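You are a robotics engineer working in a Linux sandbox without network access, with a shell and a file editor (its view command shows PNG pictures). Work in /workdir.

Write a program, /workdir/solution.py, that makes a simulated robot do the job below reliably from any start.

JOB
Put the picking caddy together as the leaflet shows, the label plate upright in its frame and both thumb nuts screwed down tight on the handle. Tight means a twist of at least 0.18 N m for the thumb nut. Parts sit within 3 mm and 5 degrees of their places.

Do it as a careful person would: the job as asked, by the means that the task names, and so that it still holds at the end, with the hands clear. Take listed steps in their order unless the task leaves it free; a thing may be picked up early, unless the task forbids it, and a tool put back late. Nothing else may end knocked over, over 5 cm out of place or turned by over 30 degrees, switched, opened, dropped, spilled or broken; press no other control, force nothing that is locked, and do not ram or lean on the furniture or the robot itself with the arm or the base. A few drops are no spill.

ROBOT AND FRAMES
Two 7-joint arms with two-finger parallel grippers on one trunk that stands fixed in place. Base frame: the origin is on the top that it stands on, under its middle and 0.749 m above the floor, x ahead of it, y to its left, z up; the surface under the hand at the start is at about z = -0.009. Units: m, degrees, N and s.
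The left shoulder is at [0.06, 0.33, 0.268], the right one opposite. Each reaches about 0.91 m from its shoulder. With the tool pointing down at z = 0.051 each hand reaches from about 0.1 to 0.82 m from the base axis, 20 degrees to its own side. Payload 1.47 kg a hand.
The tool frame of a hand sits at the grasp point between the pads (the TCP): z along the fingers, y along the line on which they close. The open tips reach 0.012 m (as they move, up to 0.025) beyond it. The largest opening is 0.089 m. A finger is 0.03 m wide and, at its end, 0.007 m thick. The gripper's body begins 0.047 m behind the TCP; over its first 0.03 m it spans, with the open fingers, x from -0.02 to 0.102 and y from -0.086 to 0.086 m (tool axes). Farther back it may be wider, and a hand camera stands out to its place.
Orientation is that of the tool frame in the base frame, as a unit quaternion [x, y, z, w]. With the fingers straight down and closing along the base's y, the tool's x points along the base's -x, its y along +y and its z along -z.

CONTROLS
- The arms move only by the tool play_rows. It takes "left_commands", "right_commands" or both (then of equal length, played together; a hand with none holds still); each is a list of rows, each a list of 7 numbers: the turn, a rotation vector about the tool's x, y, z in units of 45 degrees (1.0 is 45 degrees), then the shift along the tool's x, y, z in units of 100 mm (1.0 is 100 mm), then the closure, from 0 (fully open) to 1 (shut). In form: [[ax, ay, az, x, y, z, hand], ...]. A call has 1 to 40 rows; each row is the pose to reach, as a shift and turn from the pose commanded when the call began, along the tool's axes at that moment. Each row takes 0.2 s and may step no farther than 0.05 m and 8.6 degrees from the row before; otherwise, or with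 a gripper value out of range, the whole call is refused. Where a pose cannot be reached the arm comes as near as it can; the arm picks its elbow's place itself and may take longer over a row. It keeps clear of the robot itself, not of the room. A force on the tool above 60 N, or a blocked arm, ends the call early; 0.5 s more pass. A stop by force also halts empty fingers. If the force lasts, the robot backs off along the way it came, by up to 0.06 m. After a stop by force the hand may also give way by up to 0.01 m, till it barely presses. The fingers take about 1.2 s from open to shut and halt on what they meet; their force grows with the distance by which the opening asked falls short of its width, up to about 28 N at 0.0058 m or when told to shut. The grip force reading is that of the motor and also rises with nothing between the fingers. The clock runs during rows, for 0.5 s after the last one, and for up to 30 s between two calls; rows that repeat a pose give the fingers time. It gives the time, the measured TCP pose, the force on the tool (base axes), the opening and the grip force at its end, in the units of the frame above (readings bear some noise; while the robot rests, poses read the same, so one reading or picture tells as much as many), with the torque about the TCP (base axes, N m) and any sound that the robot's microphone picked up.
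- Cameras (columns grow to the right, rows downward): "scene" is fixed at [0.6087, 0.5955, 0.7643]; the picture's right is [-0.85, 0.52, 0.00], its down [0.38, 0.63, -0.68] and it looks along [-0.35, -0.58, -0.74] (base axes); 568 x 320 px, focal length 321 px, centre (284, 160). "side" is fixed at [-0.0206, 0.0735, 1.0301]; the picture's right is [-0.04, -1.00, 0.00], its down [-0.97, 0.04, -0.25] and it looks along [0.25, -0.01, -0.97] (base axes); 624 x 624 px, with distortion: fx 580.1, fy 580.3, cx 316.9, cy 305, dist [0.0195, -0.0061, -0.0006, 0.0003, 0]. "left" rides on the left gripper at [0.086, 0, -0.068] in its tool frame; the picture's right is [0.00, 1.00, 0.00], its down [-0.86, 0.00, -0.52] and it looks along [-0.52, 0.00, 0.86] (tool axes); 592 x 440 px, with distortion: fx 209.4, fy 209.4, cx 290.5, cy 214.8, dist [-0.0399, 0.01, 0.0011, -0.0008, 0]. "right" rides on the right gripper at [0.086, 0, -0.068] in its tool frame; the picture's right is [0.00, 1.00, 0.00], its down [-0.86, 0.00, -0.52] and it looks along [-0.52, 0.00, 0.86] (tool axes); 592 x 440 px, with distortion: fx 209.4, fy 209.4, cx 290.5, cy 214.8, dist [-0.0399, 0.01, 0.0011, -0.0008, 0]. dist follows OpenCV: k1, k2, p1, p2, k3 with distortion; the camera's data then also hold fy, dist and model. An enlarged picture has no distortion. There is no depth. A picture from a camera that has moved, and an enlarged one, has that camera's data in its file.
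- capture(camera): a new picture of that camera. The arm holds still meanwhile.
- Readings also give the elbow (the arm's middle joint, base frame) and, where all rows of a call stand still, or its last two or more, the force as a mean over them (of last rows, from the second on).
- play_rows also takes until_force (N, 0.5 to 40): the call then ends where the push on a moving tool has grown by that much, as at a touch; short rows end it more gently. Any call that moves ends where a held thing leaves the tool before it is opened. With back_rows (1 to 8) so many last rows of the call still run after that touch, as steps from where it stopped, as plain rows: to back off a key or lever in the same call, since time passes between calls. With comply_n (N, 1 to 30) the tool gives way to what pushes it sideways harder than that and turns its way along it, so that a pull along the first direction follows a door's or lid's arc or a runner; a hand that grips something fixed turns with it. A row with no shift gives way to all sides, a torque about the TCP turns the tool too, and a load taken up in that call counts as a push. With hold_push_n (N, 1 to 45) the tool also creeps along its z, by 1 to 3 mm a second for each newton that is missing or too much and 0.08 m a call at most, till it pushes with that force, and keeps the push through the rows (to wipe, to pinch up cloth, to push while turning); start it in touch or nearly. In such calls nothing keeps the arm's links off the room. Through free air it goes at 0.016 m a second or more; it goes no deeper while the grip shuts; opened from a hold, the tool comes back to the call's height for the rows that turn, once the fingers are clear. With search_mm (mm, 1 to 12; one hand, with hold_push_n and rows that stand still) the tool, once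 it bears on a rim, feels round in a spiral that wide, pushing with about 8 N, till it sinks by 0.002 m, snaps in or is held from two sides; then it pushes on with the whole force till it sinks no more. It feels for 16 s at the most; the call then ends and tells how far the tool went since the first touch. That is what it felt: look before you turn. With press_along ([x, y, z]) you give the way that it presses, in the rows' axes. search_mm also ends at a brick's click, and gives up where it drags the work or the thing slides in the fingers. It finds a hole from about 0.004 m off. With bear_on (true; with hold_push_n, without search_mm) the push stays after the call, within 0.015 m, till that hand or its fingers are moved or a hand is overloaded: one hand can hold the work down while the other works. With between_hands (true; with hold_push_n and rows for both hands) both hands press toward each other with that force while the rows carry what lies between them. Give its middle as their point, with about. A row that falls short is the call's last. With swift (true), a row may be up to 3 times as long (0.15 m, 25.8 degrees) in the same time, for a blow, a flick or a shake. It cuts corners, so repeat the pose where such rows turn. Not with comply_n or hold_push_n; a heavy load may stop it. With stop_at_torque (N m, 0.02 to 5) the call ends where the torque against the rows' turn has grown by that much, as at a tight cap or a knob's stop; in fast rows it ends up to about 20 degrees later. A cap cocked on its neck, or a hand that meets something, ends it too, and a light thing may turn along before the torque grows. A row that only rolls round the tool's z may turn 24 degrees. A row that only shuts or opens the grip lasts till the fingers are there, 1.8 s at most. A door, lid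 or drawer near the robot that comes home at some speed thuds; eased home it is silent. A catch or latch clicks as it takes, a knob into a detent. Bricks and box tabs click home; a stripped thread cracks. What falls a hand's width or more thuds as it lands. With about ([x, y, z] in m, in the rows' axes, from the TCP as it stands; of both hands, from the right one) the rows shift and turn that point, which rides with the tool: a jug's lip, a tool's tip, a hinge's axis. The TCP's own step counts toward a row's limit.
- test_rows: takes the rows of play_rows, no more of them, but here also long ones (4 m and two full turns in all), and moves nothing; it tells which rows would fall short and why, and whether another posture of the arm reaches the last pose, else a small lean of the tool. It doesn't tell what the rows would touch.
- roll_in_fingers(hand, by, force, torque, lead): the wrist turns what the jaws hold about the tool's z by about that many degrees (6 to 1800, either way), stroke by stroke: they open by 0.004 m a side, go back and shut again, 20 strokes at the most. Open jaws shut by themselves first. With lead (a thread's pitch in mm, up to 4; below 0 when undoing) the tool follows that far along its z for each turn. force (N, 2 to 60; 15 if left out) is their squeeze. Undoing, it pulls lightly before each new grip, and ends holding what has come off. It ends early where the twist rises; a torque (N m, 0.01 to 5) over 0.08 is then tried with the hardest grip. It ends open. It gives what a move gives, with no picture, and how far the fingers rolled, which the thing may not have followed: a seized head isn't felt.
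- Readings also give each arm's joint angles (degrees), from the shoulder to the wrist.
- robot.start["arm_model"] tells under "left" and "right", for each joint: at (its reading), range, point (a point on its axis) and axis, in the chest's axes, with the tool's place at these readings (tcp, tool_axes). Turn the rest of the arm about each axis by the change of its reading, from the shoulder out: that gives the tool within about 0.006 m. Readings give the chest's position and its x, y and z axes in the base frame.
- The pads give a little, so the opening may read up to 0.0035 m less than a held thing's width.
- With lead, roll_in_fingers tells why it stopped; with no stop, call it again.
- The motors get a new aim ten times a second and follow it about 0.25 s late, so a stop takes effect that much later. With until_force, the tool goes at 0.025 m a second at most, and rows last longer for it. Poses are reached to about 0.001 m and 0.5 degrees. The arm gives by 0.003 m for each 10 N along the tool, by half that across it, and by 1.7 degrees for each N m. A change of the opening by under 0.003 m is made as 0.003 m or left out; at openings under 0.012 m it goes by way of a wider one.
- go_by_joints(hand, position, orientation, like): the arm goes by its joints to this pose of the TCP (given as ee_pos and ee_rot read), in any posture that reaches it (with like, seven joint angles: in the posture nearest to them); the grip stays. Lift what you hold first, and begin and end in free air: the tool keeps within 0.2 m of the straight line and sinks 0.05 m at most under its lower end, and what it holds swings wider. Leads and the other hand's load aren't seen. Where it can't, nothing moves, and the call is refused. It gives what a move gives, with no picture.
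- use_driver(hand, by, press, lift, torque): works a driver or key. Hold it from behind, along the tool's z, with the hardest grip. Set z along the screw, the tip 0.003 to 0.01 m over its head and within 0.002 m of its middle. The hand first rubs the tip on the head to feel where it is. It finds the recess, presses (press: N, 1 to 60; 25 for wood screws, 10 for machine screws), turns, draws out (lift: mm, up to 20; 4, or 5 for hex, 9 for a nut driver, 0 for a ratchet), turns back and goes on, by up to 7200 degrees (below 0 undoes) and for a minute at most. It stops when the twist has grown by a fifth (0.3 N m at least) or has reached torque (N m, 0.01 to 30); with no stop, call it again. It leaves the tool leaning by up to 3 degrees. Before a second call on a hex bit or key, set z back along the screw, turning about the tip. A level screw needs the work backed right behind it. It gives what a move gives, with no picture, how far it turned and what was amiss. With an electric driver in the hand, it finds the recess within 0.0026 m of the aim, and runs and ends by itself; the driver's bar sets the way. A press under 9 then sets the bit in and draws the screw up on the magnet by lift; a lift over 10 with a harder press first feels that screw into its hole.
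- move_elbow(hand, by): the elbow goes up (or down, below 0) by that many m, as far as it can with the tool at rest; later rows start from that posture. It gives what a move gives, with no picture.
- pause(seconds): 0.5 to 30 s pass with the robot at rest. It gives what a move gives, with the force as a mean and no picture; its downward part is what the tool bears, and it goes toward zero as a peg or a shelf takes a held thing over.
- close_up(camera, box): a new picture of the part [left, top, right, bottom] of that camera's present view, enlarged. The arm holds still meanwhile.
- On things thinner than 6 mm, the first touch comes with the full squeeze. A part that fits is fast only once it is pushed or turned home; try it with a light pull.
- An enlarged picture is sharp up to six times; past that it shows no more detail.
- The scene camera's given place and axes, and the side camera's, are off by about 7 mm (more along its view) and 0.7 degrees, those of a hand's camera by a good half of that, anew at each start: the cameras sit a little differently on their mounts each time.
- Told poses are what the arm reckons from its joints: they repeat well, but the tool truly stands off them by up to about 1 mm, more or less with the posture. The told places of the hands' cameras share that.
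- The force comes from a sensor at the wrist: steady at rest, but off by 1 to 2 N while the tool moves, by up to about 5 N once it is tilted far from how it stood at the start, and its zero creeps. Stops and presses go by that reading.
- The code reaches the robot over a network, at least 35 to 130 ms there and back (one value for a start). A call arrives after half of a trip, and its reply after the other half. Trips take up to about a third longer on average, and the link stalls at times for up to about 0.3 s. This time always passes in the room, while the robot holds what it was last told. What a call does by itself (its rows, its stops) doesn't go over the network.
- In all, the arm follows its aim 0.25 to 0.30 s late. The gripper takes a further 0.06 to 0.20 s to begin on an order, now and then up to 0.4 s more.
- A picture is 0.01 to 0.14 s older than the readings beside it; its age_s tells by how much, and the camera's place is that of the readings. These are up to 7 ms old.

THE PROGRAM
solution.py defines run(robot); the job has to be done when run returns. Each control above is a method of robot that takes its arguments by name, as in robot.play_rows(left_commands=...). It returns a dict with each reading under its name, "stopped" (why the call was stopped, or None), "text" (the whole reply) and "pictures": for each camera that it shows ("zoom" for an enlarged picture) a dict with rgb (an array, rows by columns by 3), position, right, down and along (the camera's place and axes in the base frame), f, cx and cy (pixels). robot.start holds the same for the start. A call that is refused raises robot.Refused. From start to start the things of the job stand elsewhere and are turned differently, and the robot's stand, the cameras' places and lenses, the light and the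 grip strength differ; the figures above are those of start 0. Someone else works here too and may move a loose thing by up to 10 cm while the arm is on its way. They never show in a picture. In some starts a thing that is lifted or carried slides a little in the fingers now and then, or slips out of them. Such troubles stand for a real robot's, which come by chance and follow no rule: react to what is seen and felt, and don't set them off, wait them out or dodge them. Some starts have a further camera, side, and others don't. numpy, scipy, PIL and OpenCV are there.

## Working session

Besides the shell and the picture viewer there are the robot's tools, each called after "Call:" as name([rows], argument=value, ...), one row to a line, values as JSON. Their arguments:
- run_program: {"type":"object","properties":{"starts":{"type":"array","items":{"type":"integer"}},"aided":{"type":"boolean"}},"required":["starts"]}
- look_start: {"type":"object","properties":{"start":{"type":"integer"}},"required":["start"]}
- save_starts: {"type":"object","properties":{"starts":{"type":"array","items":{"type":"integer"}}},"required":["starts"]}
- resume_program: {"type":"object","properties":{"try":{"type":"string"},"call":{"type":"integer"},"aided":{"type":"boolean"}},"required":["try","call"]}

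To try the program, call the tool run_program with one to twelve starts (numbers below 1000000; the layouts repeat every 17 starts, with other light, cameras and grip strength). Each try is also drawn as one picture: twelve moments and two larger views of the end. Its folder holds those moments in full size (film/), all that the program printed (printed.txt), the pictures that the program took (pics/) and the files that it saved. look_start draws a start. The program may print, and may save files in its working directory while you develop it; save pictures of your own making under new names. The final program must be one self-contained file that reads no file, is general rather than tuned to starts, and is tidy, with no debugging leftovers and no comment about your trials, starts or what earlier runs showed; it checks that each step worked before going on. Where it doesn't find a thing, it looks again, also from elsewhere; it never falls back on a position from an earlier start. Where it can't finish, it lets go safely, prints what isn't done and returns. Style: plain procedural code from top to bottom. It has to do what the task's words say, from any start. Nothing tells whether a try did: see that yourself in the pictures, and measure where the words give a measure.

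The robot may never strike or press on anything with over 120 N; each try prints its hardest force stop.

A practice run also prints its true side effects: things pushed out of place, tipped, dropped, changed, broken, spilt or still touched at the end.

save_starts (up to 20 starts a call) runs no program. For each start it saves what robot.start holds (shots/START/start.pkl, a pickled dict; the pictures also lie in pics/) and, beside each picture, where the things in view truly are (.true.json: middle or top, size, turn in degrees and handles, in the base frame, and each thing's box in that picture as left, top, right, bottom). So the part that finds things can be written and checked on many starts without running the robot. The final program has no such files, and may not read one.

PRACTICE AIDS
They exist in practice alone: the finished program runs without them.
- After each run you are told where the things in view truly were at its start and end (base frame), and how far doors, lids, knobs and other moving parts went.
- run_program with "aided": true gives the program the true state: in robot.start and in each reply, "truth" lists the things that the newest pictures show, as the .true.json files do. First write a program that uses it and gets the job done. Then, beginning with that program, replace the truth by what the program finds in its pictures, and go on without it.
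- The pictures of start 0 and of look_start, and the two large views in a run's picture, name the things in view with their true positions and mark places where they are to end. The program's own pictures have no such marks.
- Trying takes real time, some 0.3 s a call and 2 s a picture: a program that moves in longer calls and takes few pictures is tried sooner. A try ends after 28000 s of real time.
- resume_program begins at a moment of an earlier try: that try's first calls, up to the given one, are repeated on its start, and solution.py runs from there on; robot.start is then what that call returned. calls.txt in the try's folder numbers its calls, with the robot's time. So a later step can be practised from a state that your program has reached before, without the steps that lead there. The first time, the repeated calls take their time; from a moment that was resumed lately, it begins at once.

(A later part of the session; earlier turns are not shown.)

View /workdir/pics/side0.png

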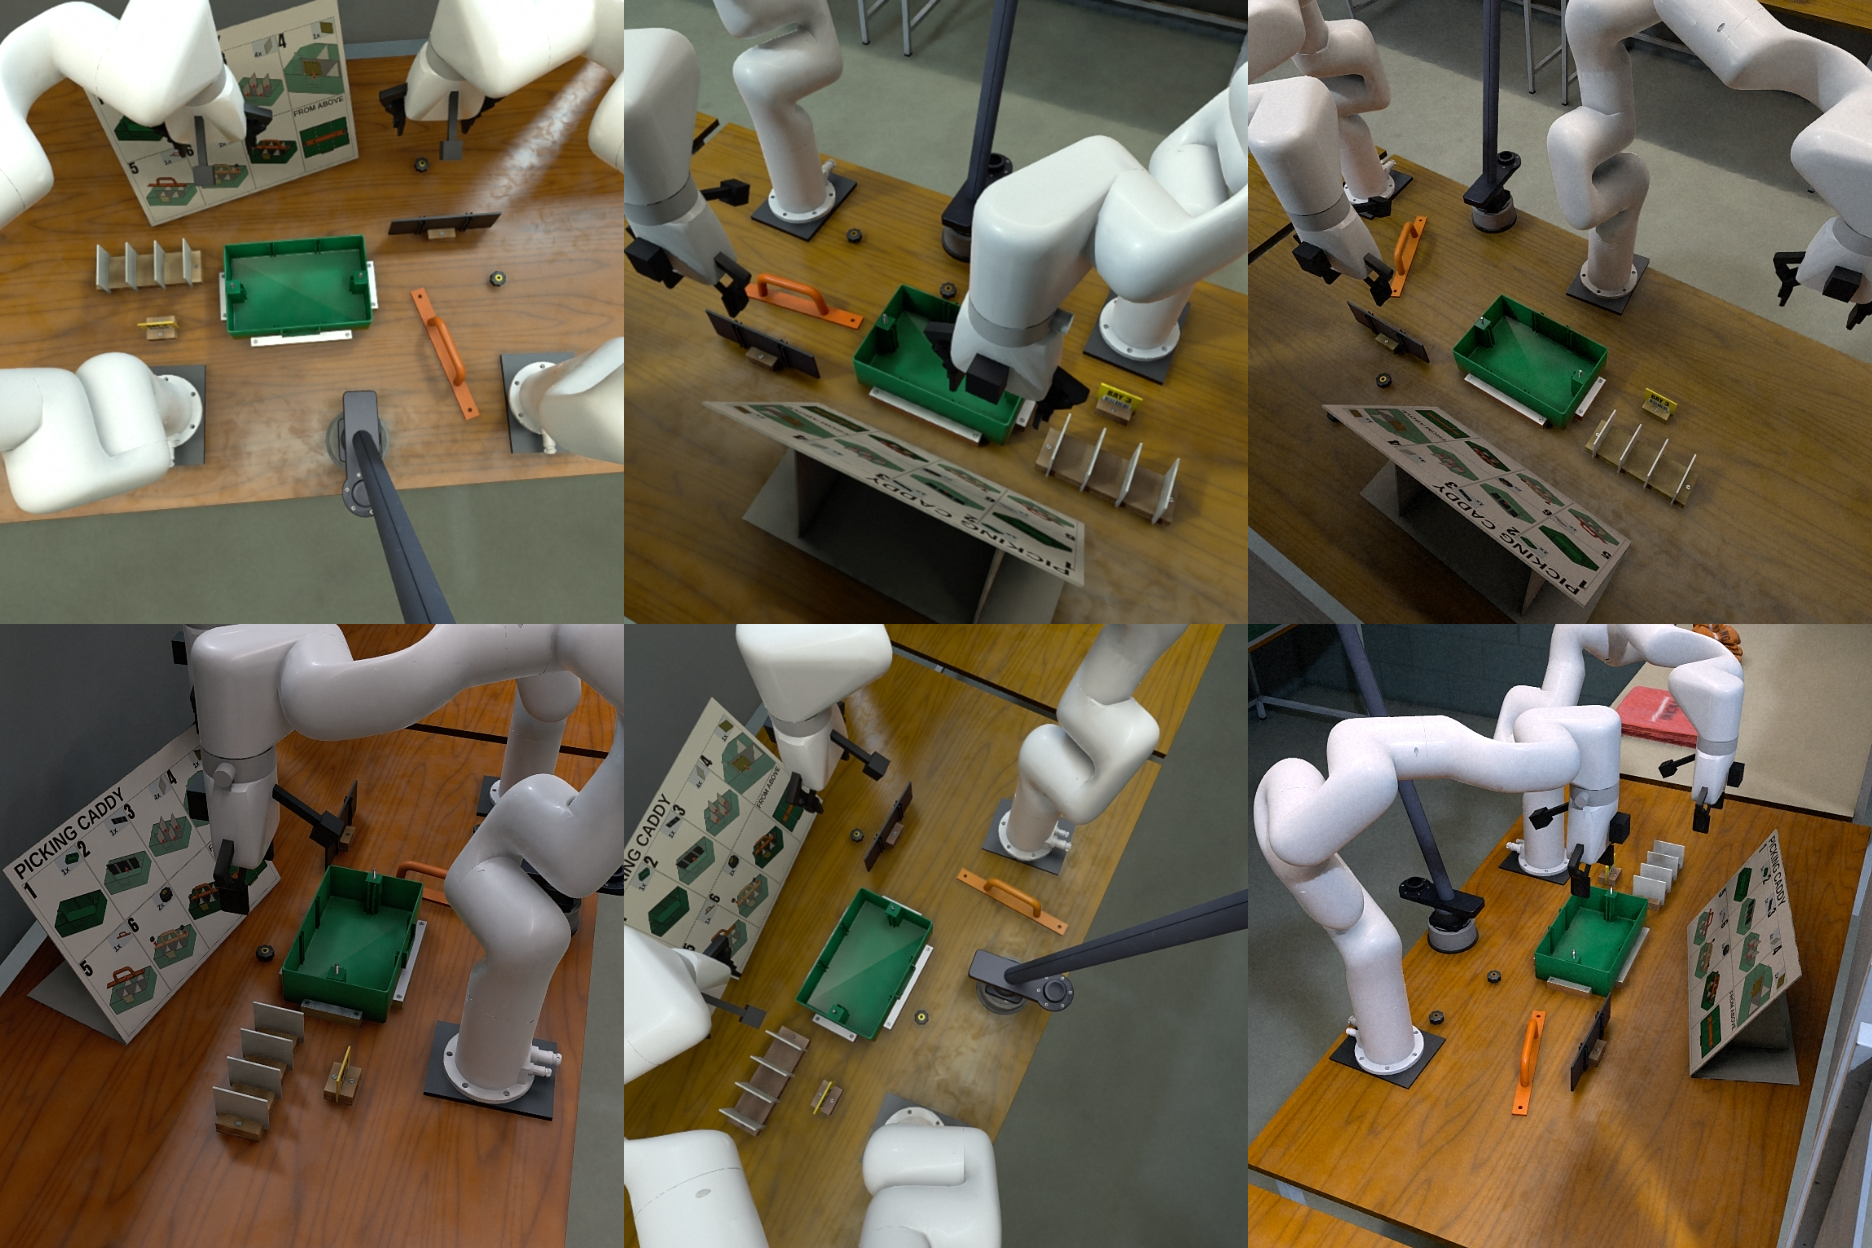

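View /workdir/pics/side1.png

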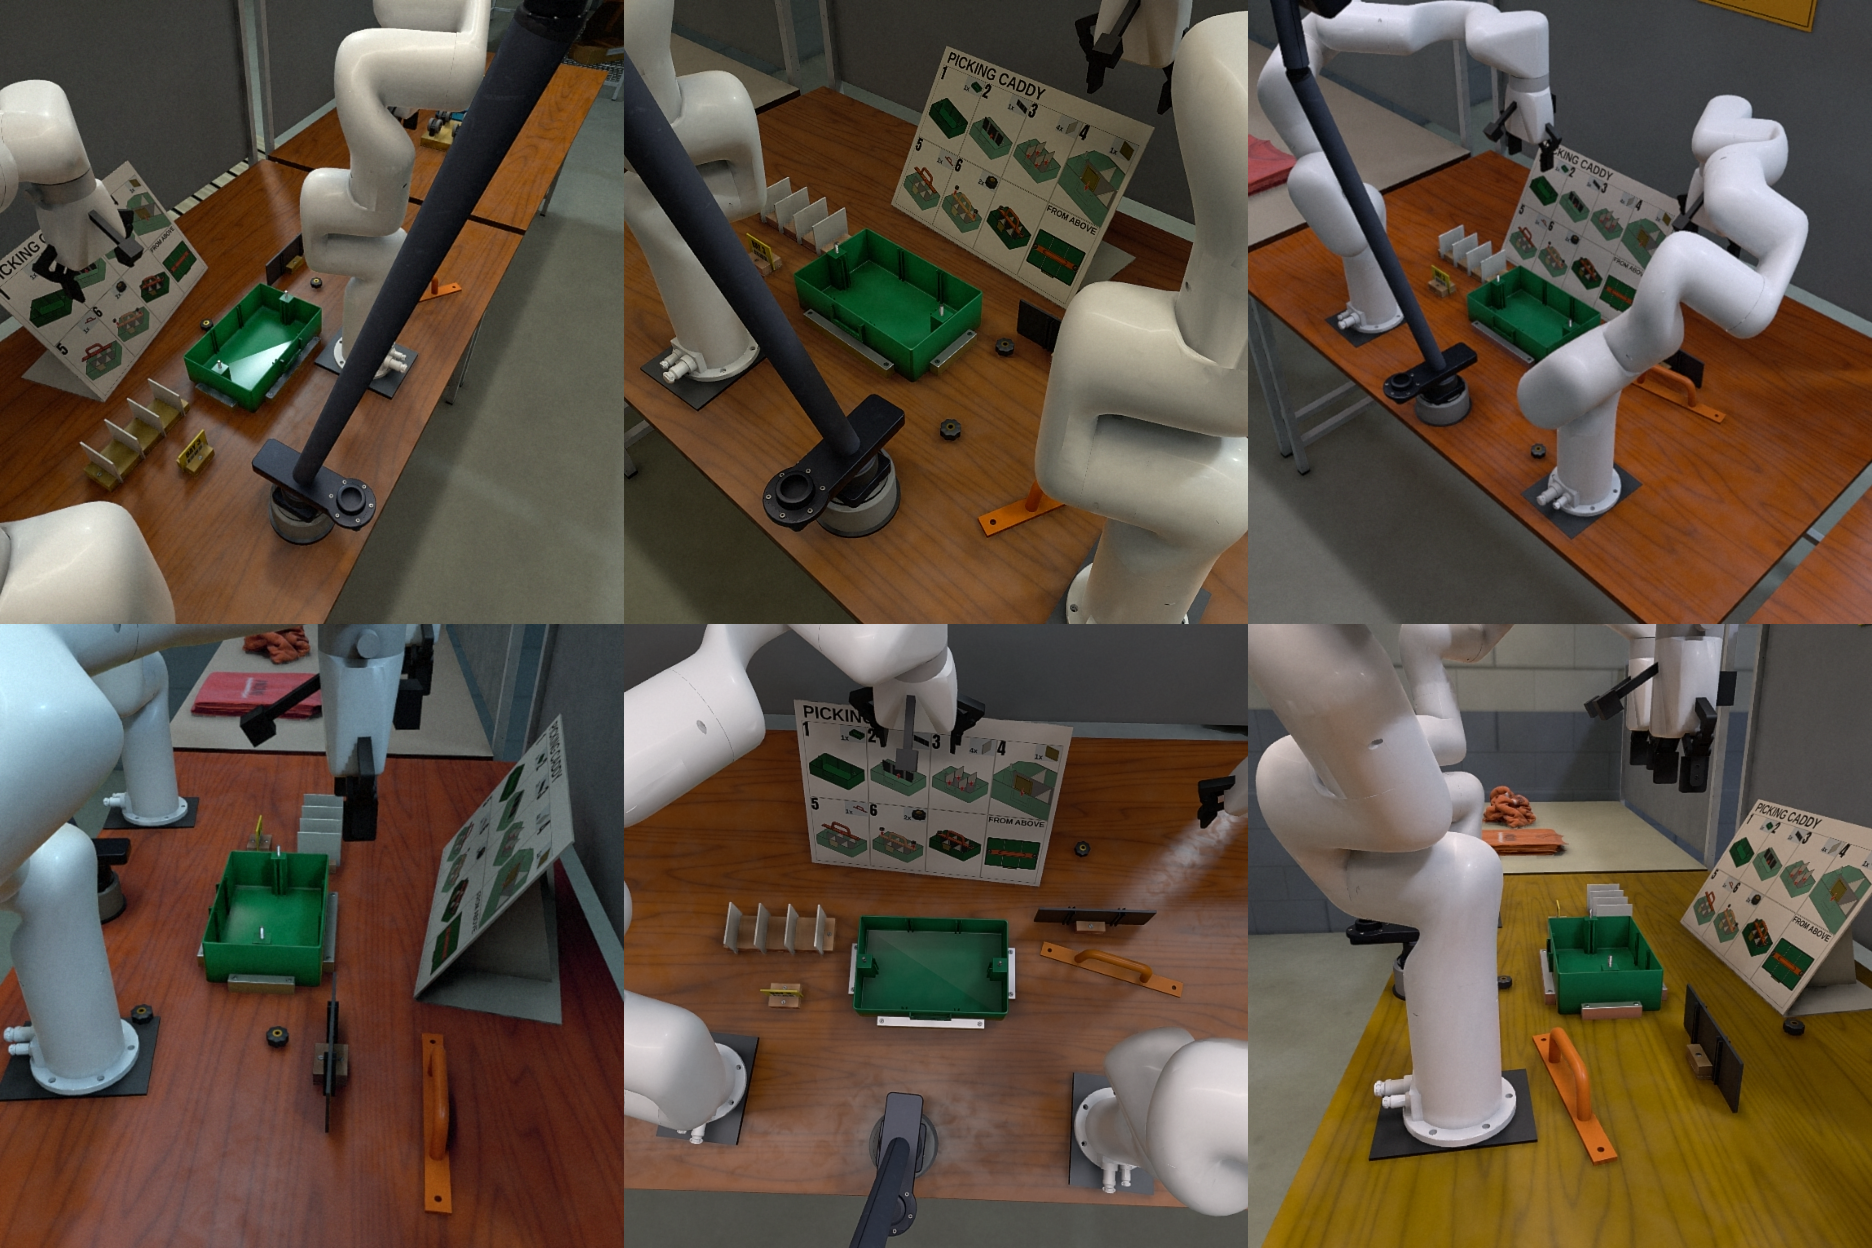

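View /workdir/pics/side2.png

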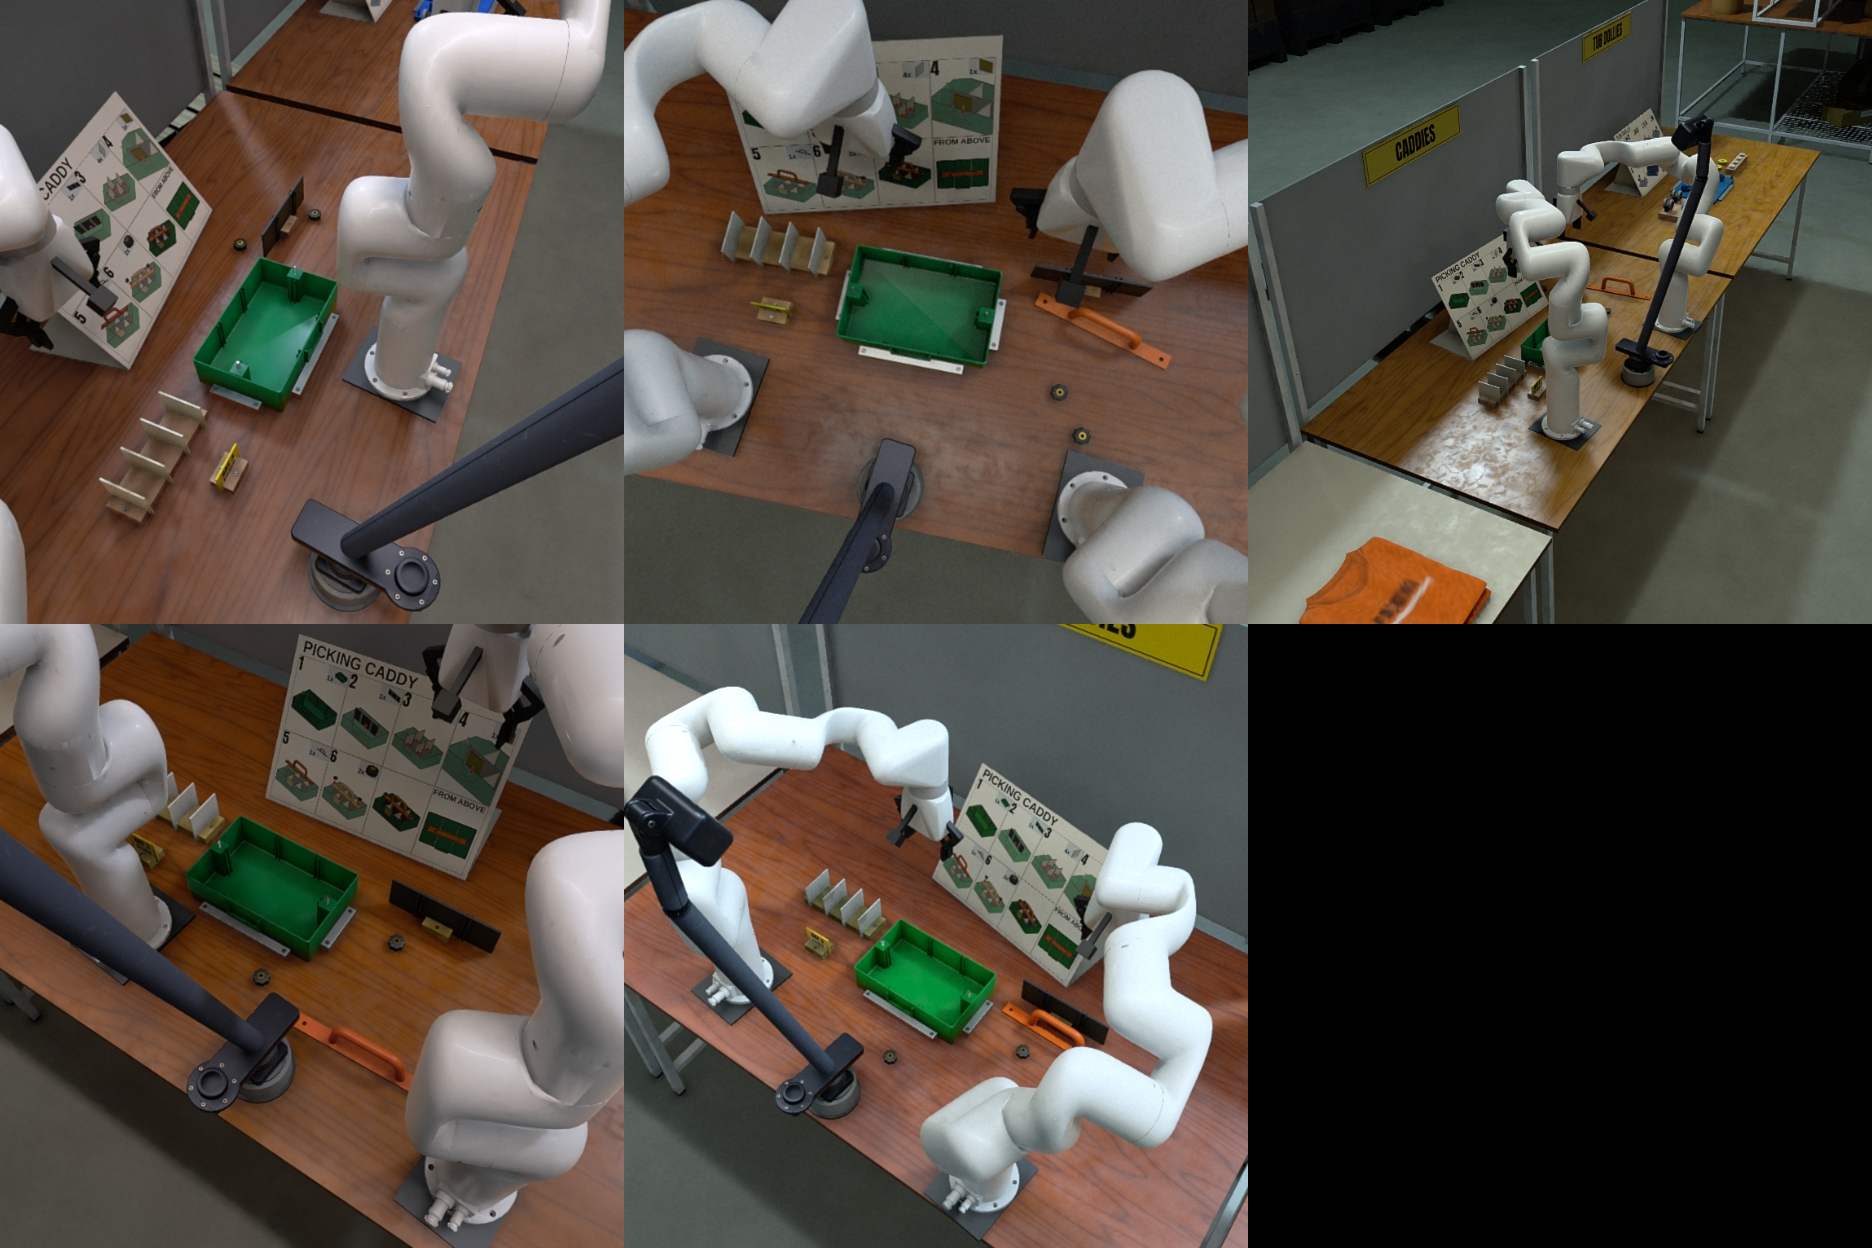

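```bash
cd /workdir; cat > solution.py <<'E'
def run(robot):
    print(robot.start.get('truth'))
    for box in ([260,30,540,310],[300,50,420,170],[380,80,500,200],[420,110,540,230],[260,140,380,260],[350,180,480,310],[160,200,370,410],[110,220,170,280],[190,290,260,360],[300,400,350,450]):
        r=robot.close_up(camera='side',box=box)
        print(r['text'][:300], {k:(v if k!='rgb' else v.shape) for k,v in r['pictures']['zoom'].items()}, list(r['pictures']))
    print([a for a in dir(robot) if not a.startswith('_')])
E
```

```text
(no output)
```

Call:
run_program(starts=[7], aided=true)

```text
start 7: the program ran to its end; ended at 1 s after 10 calls; force stops 0; side effects: none; picture: runs/002_start7/film.png
truly, at the start (base frame, m): long partition middle [0.352, -0.106, 0.034], turned -94.0 degrees; short divider middle [0.357, 0.515, 0.033], turned -4.0 degrees; short divider middle [0.353, 0.465, 0.033], turned -4.0 degrees; short divider middle [0.35, 0.415, 0.033], turned -4.0 degrees; short divider middle [0.346, 0.365, 0.033], turned -4.0 degrees; label plate middle [0.24, 0.428, 0.026], turned -94.0 degrees; carry handle middle [0.165, -0.21, 0.028], turned 150.0 degrees; thumb nut middle [0.316, -0.013, 0.004], turned -92.0 degrees; thumb nut middle [0.146, -0.038, 0.004], turned -170.0 degrees; leaflet middle [0.572, 0.146, 0.128], turned -98.0 degrees
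truly, at the end (base frame, m): long partition middle [0.352, -0.106, 0.034], turned -94.0 degrees; short divider middle [0.357, 0.515, 0.033], turned -4.0 degrees; short divider middle [0.353, 0.465, 0.033], turned -4.0 degrees; short divider middle [0.35, 0.415, 0.033], turned -4.0 degrees; short divider middle [0.346, 0.365, 0.033], turned -4.0 degrees; label plate middle [0.24, 0.428, 0.026], turned -94.0 degrees; carry handle middle [0.165, -0.21, 0.028], turned 150.0 degrees; thumb nut middle [0.316, -0.013, 0.004], turned -92.0 degrees; thumb nut middle [0.146, -0.038, 0.004], turned -170.0 degrees; leaflet middle [0.572, 0.146, 0.128], turned -98.0 degrees
ition': array([-0.3013, -0.3518,  0.7389]), 'right': array([ 0.597 , -0.8022,  0.    ]), 'down': array([-0.5432, -0.4043, -0.7358]), 'along': array([ 0.5903,  0.4393, -0.6772]), 'f': 3547.9, 'cx': -328.0, 'cy': 1168.9, 'age_s': 0.05, 'rgb': (624, 624, 3)} ['zoom']
5.21 times; it has an f, cx and cy of its own {'position': array([-0.3013, -0.3518,  0.7389]), 'right': array([ 0.597 , -0.8022,  0.    ]), 'down': array([-0.5432, -0.4043, -0.7358]), 'along': array([ 0.5903,  0.4393, -0.6772]), 'f': 3550.3, 'cx': -536.2, 'cy': 1013.5, 'age_s': 0.021, 'rgb': (624, 624, 3)} ['zoom']
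5.20 times; it has an f, cx and cy of its own {'position': array([-0.3013, -0.3518,  0.7389]), 'right': array([ 0.597 , -0.8022,  0.    ]), 'down': array([-0.5432, -0.4043, -0.7358]), 'along': array([ 0.5903,  0.4393, -0.6772]), 'f': 3540.6, 'cx': 295.8, 'cy': 856.9, 'age_s': 0.024, 'rgb': (624, 624, 3)} ['zoom']
4.81 times; it has an f, cx and cy of its own {'position': array([-0.3013, -0.3518,  0.7389]), 'right': array([ 0.597 , -0.8022,  0.    ]), 'down': array([-0.5432, -0.4043, -0.7358]), 'along': array([ 0.5903,  0.4393, -0.6772]), 'f': 3272.4, 'cx': -159.0, 'cy': 599.7, 'age_s': 0.028, 'rgb': (624, 624, 3)} ['zoom']
2.97 times; it has an f, cx and cy of its own {'position': array([-0.3013, -0.3518,  0.7389]), 'right': array([ 0.597 , -0.8022,  0.    ]), 'down': array([-0.5432, -0.4043, -0.7358]), 'along': array([ 0.5903,  0.4393, -0.6772]), 'f': 2024.8, 'cx': 466.0, 'cy': 311.7, 'age_s': 0.021, 'rgb': (624, 624, 3)} ['zoom']
10.41 times; it has an f, cx and cy of its own {'position': array([-0.3013, -0.3518,  0.7389]), 'right': array([ 0.597 , -0.8022,  0.    ]), 'down': array([-0.5432, -0.4043, -0.7358]), 'along': array([ 0.5903,  0.4393, -0.6772]), 'f': 7090.9, 'cx': 2151.7, 'cy': 883.0, 'age_s': 0.025, 'rgb': (624, 624, 3)} ['zoom']
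8.92 times; it has an f, cx and cy of its own {'position': array([-0.3013, -0.3518,  0.7389]), 'right': array([ 0.597 , -0.8022,  0.    ]), 'down': array([-0.5432, -0.4043, -0.7358]), 'along': array([ 0.5903,  0.4393, -0.6772]), 'f': 6076.8, 'cx': 1131.8, 'cy': 133.4, 'age_s': 0.029, 'rgb': (624, 624, 3)} ['zoom']
12.48 times; it has an f, cx and cy of its own {'position': array([-0.3013, -0.3518,  0.7389]), 'right': array([ 0.597 , -0.8022,  0.    ]), 'down': array([-0.5432, -0.4043, -0.7358]), 'along': array([ 0.5903,  0.4393, -0.6772]), 'f': 8497.5, 'cx': 211.0, 'cy': -1184.7, 'age_s': 0.032, 'rgb': (624, 624, 3)} ['zoom']
['Refused', 'start']
```

```bash
cd /workdir; ls -R runs/002_start7; head -c 1500 runs/002_start7/printed.txt; cat runs/002_start7/calls.txt; cat > mont.py <<'E'
import sys
from PIL import Image
def mont(files,out,cols=3,scale=1):
    ims=[Image.open(f).convert('RGB') for f in files]
    if scale!=1: ims=[i.resize((int(i.width*scale),int(i.height*scale)),Image.LANCZOS) for i in ims]
    w=max(i.width for i in ims);h=max(i.height for i in ims)
    rows=(len(ims)+cols-1)//cols
    im=Image.new('RGB',(w*min(cols,len(ims)),h*rows))
    for k,i in enumerate(ims): im.paste(i,(k%cols*w,k//cols*h))
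    im.save(out)
if __name__=='__main__':
    mont(sys.argv[4:],sys.argv[1],int(sys.argv[2]),float(sys.argv[3]))
E
python3 mont.py pics/m.png 3 1 $(ls runs/002_start7/pics/*zoom*.png | head -6);python3 mont.py pics/m2.png 2 1 $(ls runs/002_start7/pics/*zoom*.png | tail -4)
```

```text
runs/002_start7:
calls.txt
film
film.png
pics
printed.txt
solution.py

runs/002_start7/film:
00_0s.png
01_0s.png
02_0s.png
03_0s.png
04_0s.png
05_0s.png
06_1s.png
07_1s.png
08_1s.png
09_1s.png
10_1s.png
11_1s.png

runs/002_start7/pics:
000_left.json
000_left.png
000_right.json
000_right.png
000_scene.json
000_scene.png
000_side.json
000_side.png
001_zoom.json
001_zoom.png
002_zoom.json
002_zoom.png
003_zoom.json
003_zoom.png
004_zoom.json
004_zoom.png
005_zoom.json
005_zoom.png
006_zoom.json
006_zoom.png
007_zoom.json
007_zoom.png
008_zoom.json
008_zoom.png
009_zoom.json
009_zoom.png
010_zoom.json
010_zoom.png
[{'name': 'long partition', 'centre': [0.352, -0.106, 0.034], 'size': [0.196, 0.014, 0.067], 'yaw': -94.0, 'tilt': 0, 'foot_top_z': [0.001, 0.068]}, {'name': 'short divider', 'centre': [0.357, 0.515, 0.033], 'size': [0.074, 0.003, 0.064], 'yaw': -4.0, 'tilt': 0, 'foot_top_z': [0.001, 0.065]}, {'name': 'short divider', 'centre': [0.353, 0.465, 0.033], 'size': [0.074, 0.003, 0.064], 'yaw': -4.0, 'tilt': 0, 'foot_top_z': [0.001, 0.065]}, {'name': 'short divider', 'centre': [0.35, 0.415, 0.033], 'size': [0.074, 0.003, 0.064], 'yaw': -4.0, 'tilt': 0, 'foot_top_z': [0.001, 0.065]}, {'name': 'short divider', 'centre': [0.346, 0.365, 0.033], 'size': [0.074, 0.003, 0.064], 'yaw': -4.0, 'tilt': 0, 'foot_top_z': [0.001, 0.065]}, {'name': 'label plate', 'centre': [0.24, 0.428, 0.026], 'size': [0.061, 0.003, 0.05], 'yaw': -94.0, 'tilt': 0, 'foot_top_z': [0.001, 0.051]}, {'name': 'carry handle', 'centre':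 [0.165, -0.21, 0.028], 'size': [0.248, 0.026, 0.064], 'yaw': 150.0, 'tilt': 0, 'foot_top_z': [-0.004, 0.06]}, {'name': 'thumb nut', 'centre': [0.316, -0.013, 0.004], 'size': [0.029, 0.029, 0.016], 'yaw': -92.0, 'tilt': 0, 'foot_top_z': [-0.004, 0.012]}, {'name': 'thumb nut', 'centre': [0.146, -0.038, 0.004], 'size': [0.029, 0.029, 0.016], 'yaw': -170.0, 'tilt': 0, 'foot_top_z': [-0.004, 0.012]}, {'name': 'leaflet', 'centre': [0.572, 0.146, 0.128], 'size': [0.42, 0.193, 0.265], 'yaw': -98.0, 'tilt': 0, 'foot_top_z': [-0.004, 0.261]}]
2.23 times; it has an f, cx and cy of its own {'position1 0.1 s close_up
2 0.1 s close_up
3 0.2 s close_up
4 0.3 s close_up
5 0.3 s close_up
6 0.4 s close_up
7 0.5 s close_up
8 0.6 s close_up
9 0.6 s close_up
10 0.7 s close_up
```

View /workdir/pics/m.png

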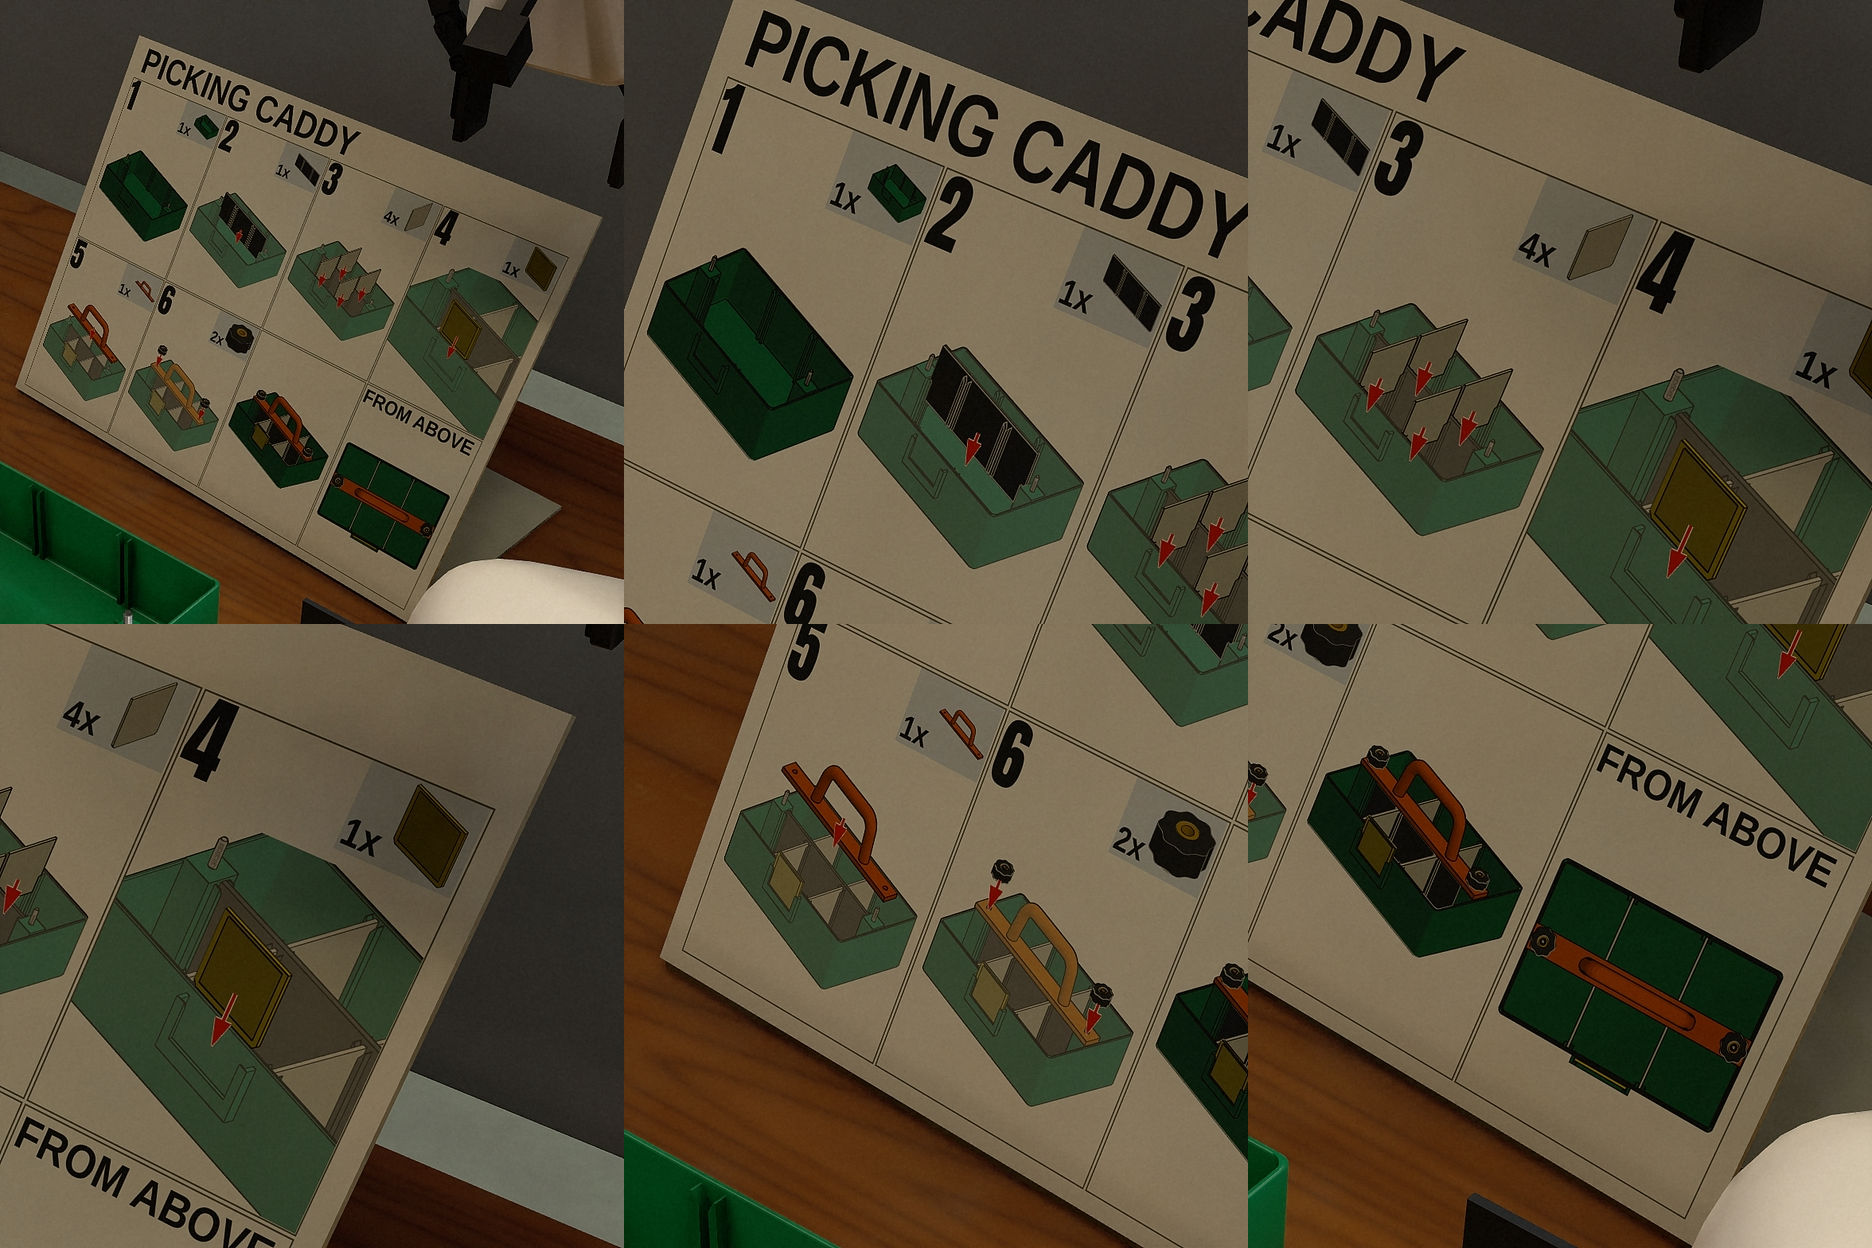

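View /workdir/pics/m2.png

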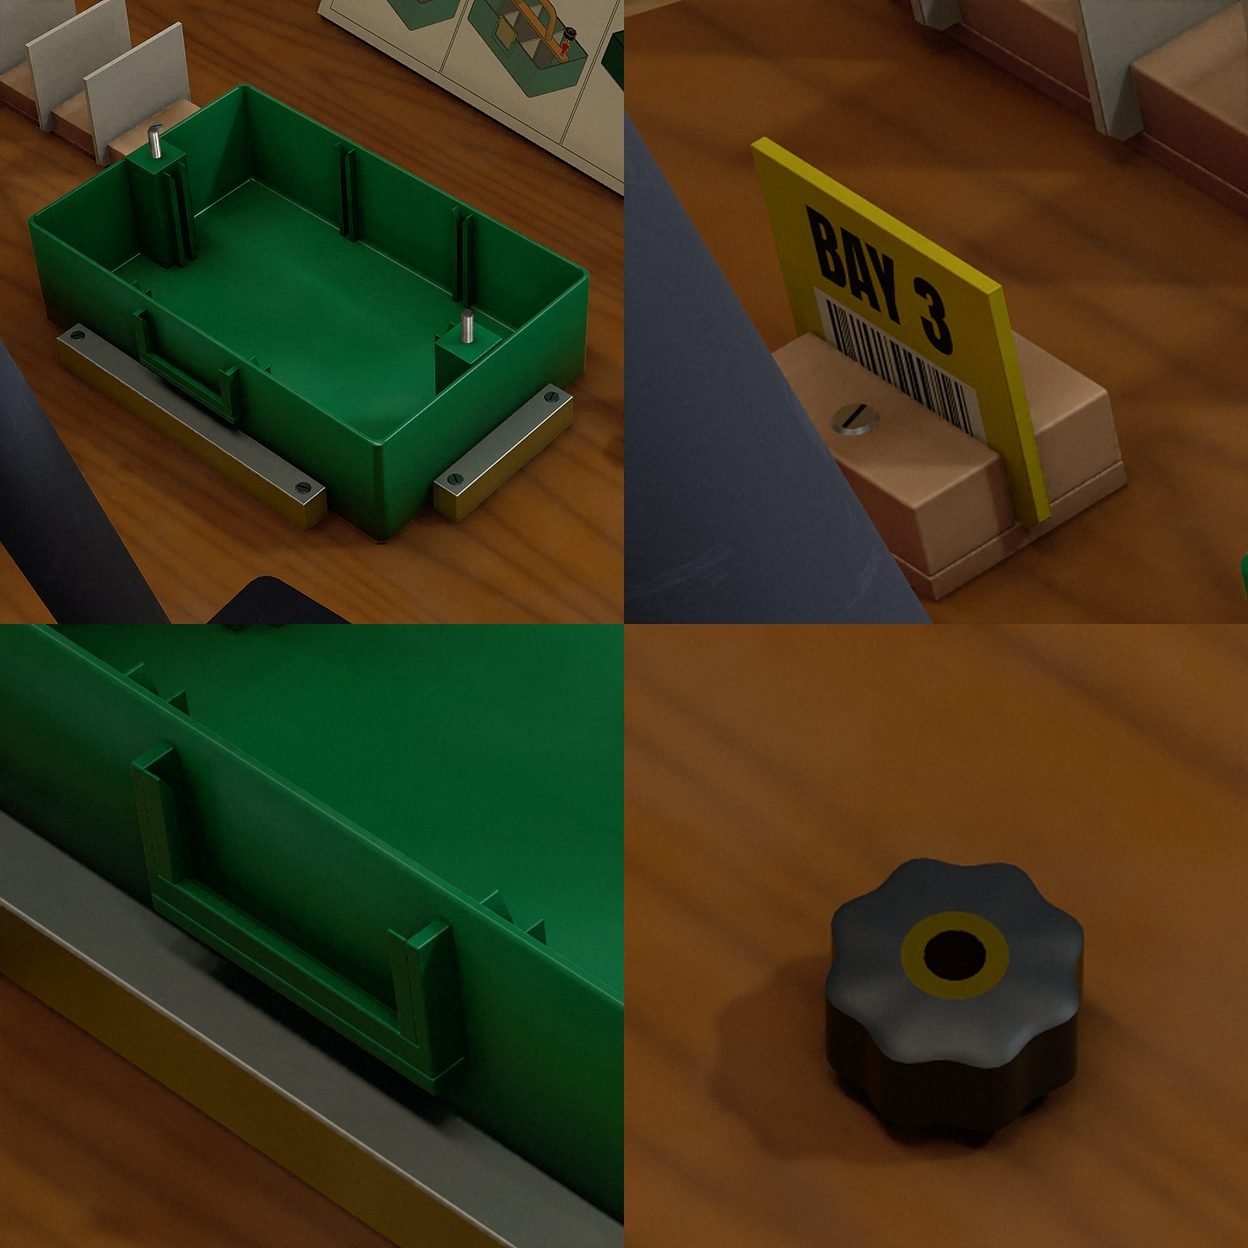

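```bash
cd /workdir; cat > lib0.py <<'E'
import numpy as np, time, pickle
from scipy.spatial.transform import Rotation as Rot
S={}
def pose(h):
    r=S['last']; return np.array(r[h+'_ee_pos']),Rot.from_quat(r[h+'_ee_rot']).as_matrix()
def down(yaw,pitch=0,roll=0):
    return Rot.from_euler('z',yaw,degrees=True).as_matrix()@np.diag([-1.,1,-1])@Rot.from_euler('yx',[pitch,roll],degrees=True).as_matrix()
def rows_to(h,wps,grip,step=0.04):
    p0,R0=pose(h); p,R=p0,R0; rows=[]
    for q,Q in wps:
        q=np.array(q,float); rv=Rot.from_matrix(R.T@Q).as_rotvec()
        n=int(max(1,np.ceil(np.linalg.norm(q-p)/step),np.ceil(np.degrees(np.linalg.norm(rv))/8)))
        for i in range(1,n+1):
            pi=p+(q-p)*i/n; Ri=R@Rot.from_rotvec(rv*i/n).as_matrix()
            rows.append([*(Rot.from_matrix(R0.T@Ri).as_rotvec(degrees=True)/45),*(R0.T@(pi-p0)*10),grip])
        p,R=q,Q
    return [[float(x) for x in r] for r in rows]
def move(robot,h,p,R,grip=0,step=0.04,say=False,**k):
    t=time.time()
    r=robot.play_rows(**{h+'_commands':rows_to(h,[(p,R)],grip,step)},**k); S['last']=r
    q,Q=pose(h)
    print('move',h,np.round(p,4),'err',np.round((q-p)*1000,1),np.round(Rot.from_matrix(R.T@Q).as_rotvec(degrees=True),2),r['stopped'],r[h+'_joint angles'],'F',r[h+'_force'],'w',r[h+'_width'],list(r['pictures']),round(time.time()-t,1))
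    if say: print(r['text'])
    return r
P=[]
def shot(robot,h,box=None,tag=''):
    r=robot.capture(camera=h) if box is None else robot.close_up(camera=h,box=[int(b) for b in box])
    pic=dict(r['pictures'][h if box is None else 'zoom']); pic['tag']=tag; pic['hand']=h
    if h in('left','right'): pic['pose']=pose(h); pic['width']=S['last'][h+'_width']
    P.append(pic); return r
def dump():
    pickle.dump(P,open('pics.pkl','wb'))
E
cat lib0.py > solution.py; cat >> solution.py <<'E'
def run(robot):
    S['last']=robot.start
    move(robot,'left',[0.3,0.45,0.28],down(60),say=True)
    t=time.time(); r=shot(robot,'left'); print(r['text'],list(r),time.time()-t)
    move(robot,'right',[0.3,0.095,0.22],down(0))
    shot(robot,'right')
    move(robot,'right',[0.265,0.095,0.16],down(-90))
    shot(robot,'right')
    r=shot(robot,'right',[148,0,444,220]); print(r['text'],{k:(v if k!='rgb' else v.shape) for k,v in r['pictures']['zoom'].items()})
    r=shot(robot,'right',[200,0,400,400]); print(r['text'],{k:(v if k!='rgb' else v.shape) for k,v in r['pictures']['zoom'].items()})
    r=shot(robot,'right',[100,200,500,300]); print(r['text'],{k:(v if k!='rgb' else v.shape) for k,v in r['pictures']['zoom'].items()})
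    move(robot,'right',[0.265,0.095,0.16],down(-180),grip=1)
    shot(robot,'right')
    for p,R in [([0.118,-0.266,0.01],down(-180)),([0.053,-0.218,0.01],down(-90)),([0.128,-0.211,0.01],down(-120)),([0.9,0,0.1],down(-90))]:
        t=time.time()
        r=robot.test_rows(right_commands=rows_to('right',[([p[0],p[1],0.16],R),(p,R)],0))
        print(r,time.time()-t)
    dump()
E
```

```text
(no output)
```

Call:
run_program(starts=[0], aided=true)

```text
start 0: the program ran to its end; ended at 11 s after 15 calls; force stops 0; side effects: none; picture: runs/003_start0/film.png
truly, at the start (base frame, m): long partition middle [0.381, -0.175, 0.029], turned -88.0 degrees; short divider middle [0.314, 0.442, 0.028], turned 2.0 degrees; short divider middle [0.316, 0.392, 0.028], turned 2.0 degrees; short divider middle [0.318, 0.343, 0.028], turned 2.0 degrees; short divider middle [0.321, 0.293, 0.028], turned 2.0 degrees; label plate middle [0.208, 0.343, 0.021], turned -88.0 degrees; carry handle middle [0.149, -0.164, 0.023], turned -161.0 degrees; thumb nut middle [0.281, -0.274, -0.001], turned -33.0 degrees; thumb nut middle [0.516, -0.152, -0.001], turned -4.0 degrees; leaflet middle [0.565, 0.199, 0.123], turned -72.0 degrees; caddy tub middle [0.265, 0.095, 0.036], turned -88.0 degrees
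truly, at the end (base frame, m): long partition middle [0.381, -0.175, 0.029], turned -88.0 degrees; short divider middle [0.314, 0.442, 0.028], turned 2.0 degrees; short divider middle [0.316, 0.392, 0.028], turned 2.0 degrees; short divider middle [0.318, 0.343, 0.028], turned 2.0 degrees; short divider middle [0.321, 0.293, 0.028], turned 2.0 degrees; label plate middle [0.208, 0.343, 0.021], turned -88.0 degrees; carry handle middle [0.149, -0.164, 0.023], turned -161.0 degrees; thumb nut middle [0.281, -0.274, -0.001], turned -33.0 degrees; thumb nut middle [0.516, -0.152, -0.001], turned -4.0 degrees; caddy tub middle [0.265, 0.095, 0.036], turned -88.0 degrees; leaflet middle [0.565, 0.199, 0.123], turned -72.0 degrees
]}, {'name': 'thumb nut', 'centre': [0.516, -0.152, -0.001], 'size': [0.029, 0.029, 0.016], 'yaw': -4.0, 'tilt': 0, 'foot_top_z': [-0.009, 0.007]}, {'name': 'caddy tub', 'centre': [0.265, 0.095, 0.036], 'size': [0.25, 0.168, 0.09], 'yaw': -88.0, 'tilt': 0, 'foot_top_z': [-0.009, 0.081]}, {'name': 'leaflet', 'centre': [0.565, 0.199, 0.123], 'size': [0.42, 0.193, 0.265], 'yaw': -72.0, 'tilt': 0, 'foot_top_z': [-0.009, 0.256]}], 'pictures': {}} 0.23038911819458008
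{'stopped': None, 'text': 'right hand would fall short: row 11, 12, 13, 14, 15, 16, 17, 18, 19 (row 11: the arm is stretched; short by 0.006 m and 1.0 degrees; no clear posture reaches the last pose from here)', 'right hand would fall short': 'row 11, 12, 13, 14, 15, 16, 17, 18, 19 (row 11: the arm is stretched; short by 0.006 m and 1.0 degrees; no clear posture reaches the last pose from here)', 'truth': [{'name': 'long partition', 'centre': [0.381, -0.175, 0.029], 'size': [0.196, 0.014, 0.067], 'yaw': -88.0, 'tilt': 0, 'foot_top_z': [-0.004, 0.063]}, {'name': 'short divider', 'centre': [0.314, 0.442, 0.028], 'size': [0.074, 0.003, 0.064], 'yaw': 2.0, 'tilt': 0, 'foot_top_z': [-0.004, 0.06]}, {'name': 'short divider', 'centre': [0.316, 0.392, 0.028], 'size': [0.074, 0.003, 0.064], 'yaw': 2.0, 'tilt': 0, 'foot_top_z': [-0.004, 0.06]}, {'name': 'short divider', 'centre': [0.318, 0.343, 0.028], 'size': [0.074, 0.003, 0.064], 'yaw': 2.0, 'tilt': 0, 'foot_top_z': [-0.004, 0.06]}, {'name': 'short divider', 'centre': [0.321, 0.293, 0.028], 'size': [0.074, 0.003, 0.064], 'yaw': 2.0, 'tilt': 0, 'foot_top_z': [-0.004, 0.06]}, {'name': 'label plate', 'centre': [0.208, 0.343, 0.021], 'size': [0.061, 0.003, 0.05], 'yaw': -88.0, 'tilt': 0, 'foot_top_z': [-0.004, 0.046]}, {'name': 'carry handle', 'centre': [0.149, -0.164, 0.023], 'size': [0.248, 0.026, 0.064], 'yaw': -161.0, 'tilt': 0, 'foot_top_z': [-0.009, 0.055]}, {'name': 'thumb nut', 'centre': [0.281, -0.274, -0.001], 'size': [0.029, 0.029, 0.016], 'yaw': -33.0, 'tilt': 0, 'foot_top_z': [-0.009, 0.007]}, {'name': 'thumb nut', 'centre': [0.516, -0.152, -0.001], 'size': [0.029, 0.029, 0.016], 'yaw': -4.0, 'tilt': 0, 'foot_top_z': [-0.009, 0.007]}, {'name': 'caddy tub', 'centre': [0.265, 0.095, 0.036], 'size': [0.25, 0.168, 0.09], 'yaw':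 -88.0, 'tilt': 0, 'foot_top_z': [-0.009, 0.081]}, {'name': 'leaflet', 'centre': [0.565, 0.199, 0.123], 'size': [0.42, 0.193, 0.265], 'yaw': -72.0, 'tilt': 0, 'foot_top_z': [-0.009, 0.256]}], 'pictures': {}} 0.30557823181152344
```

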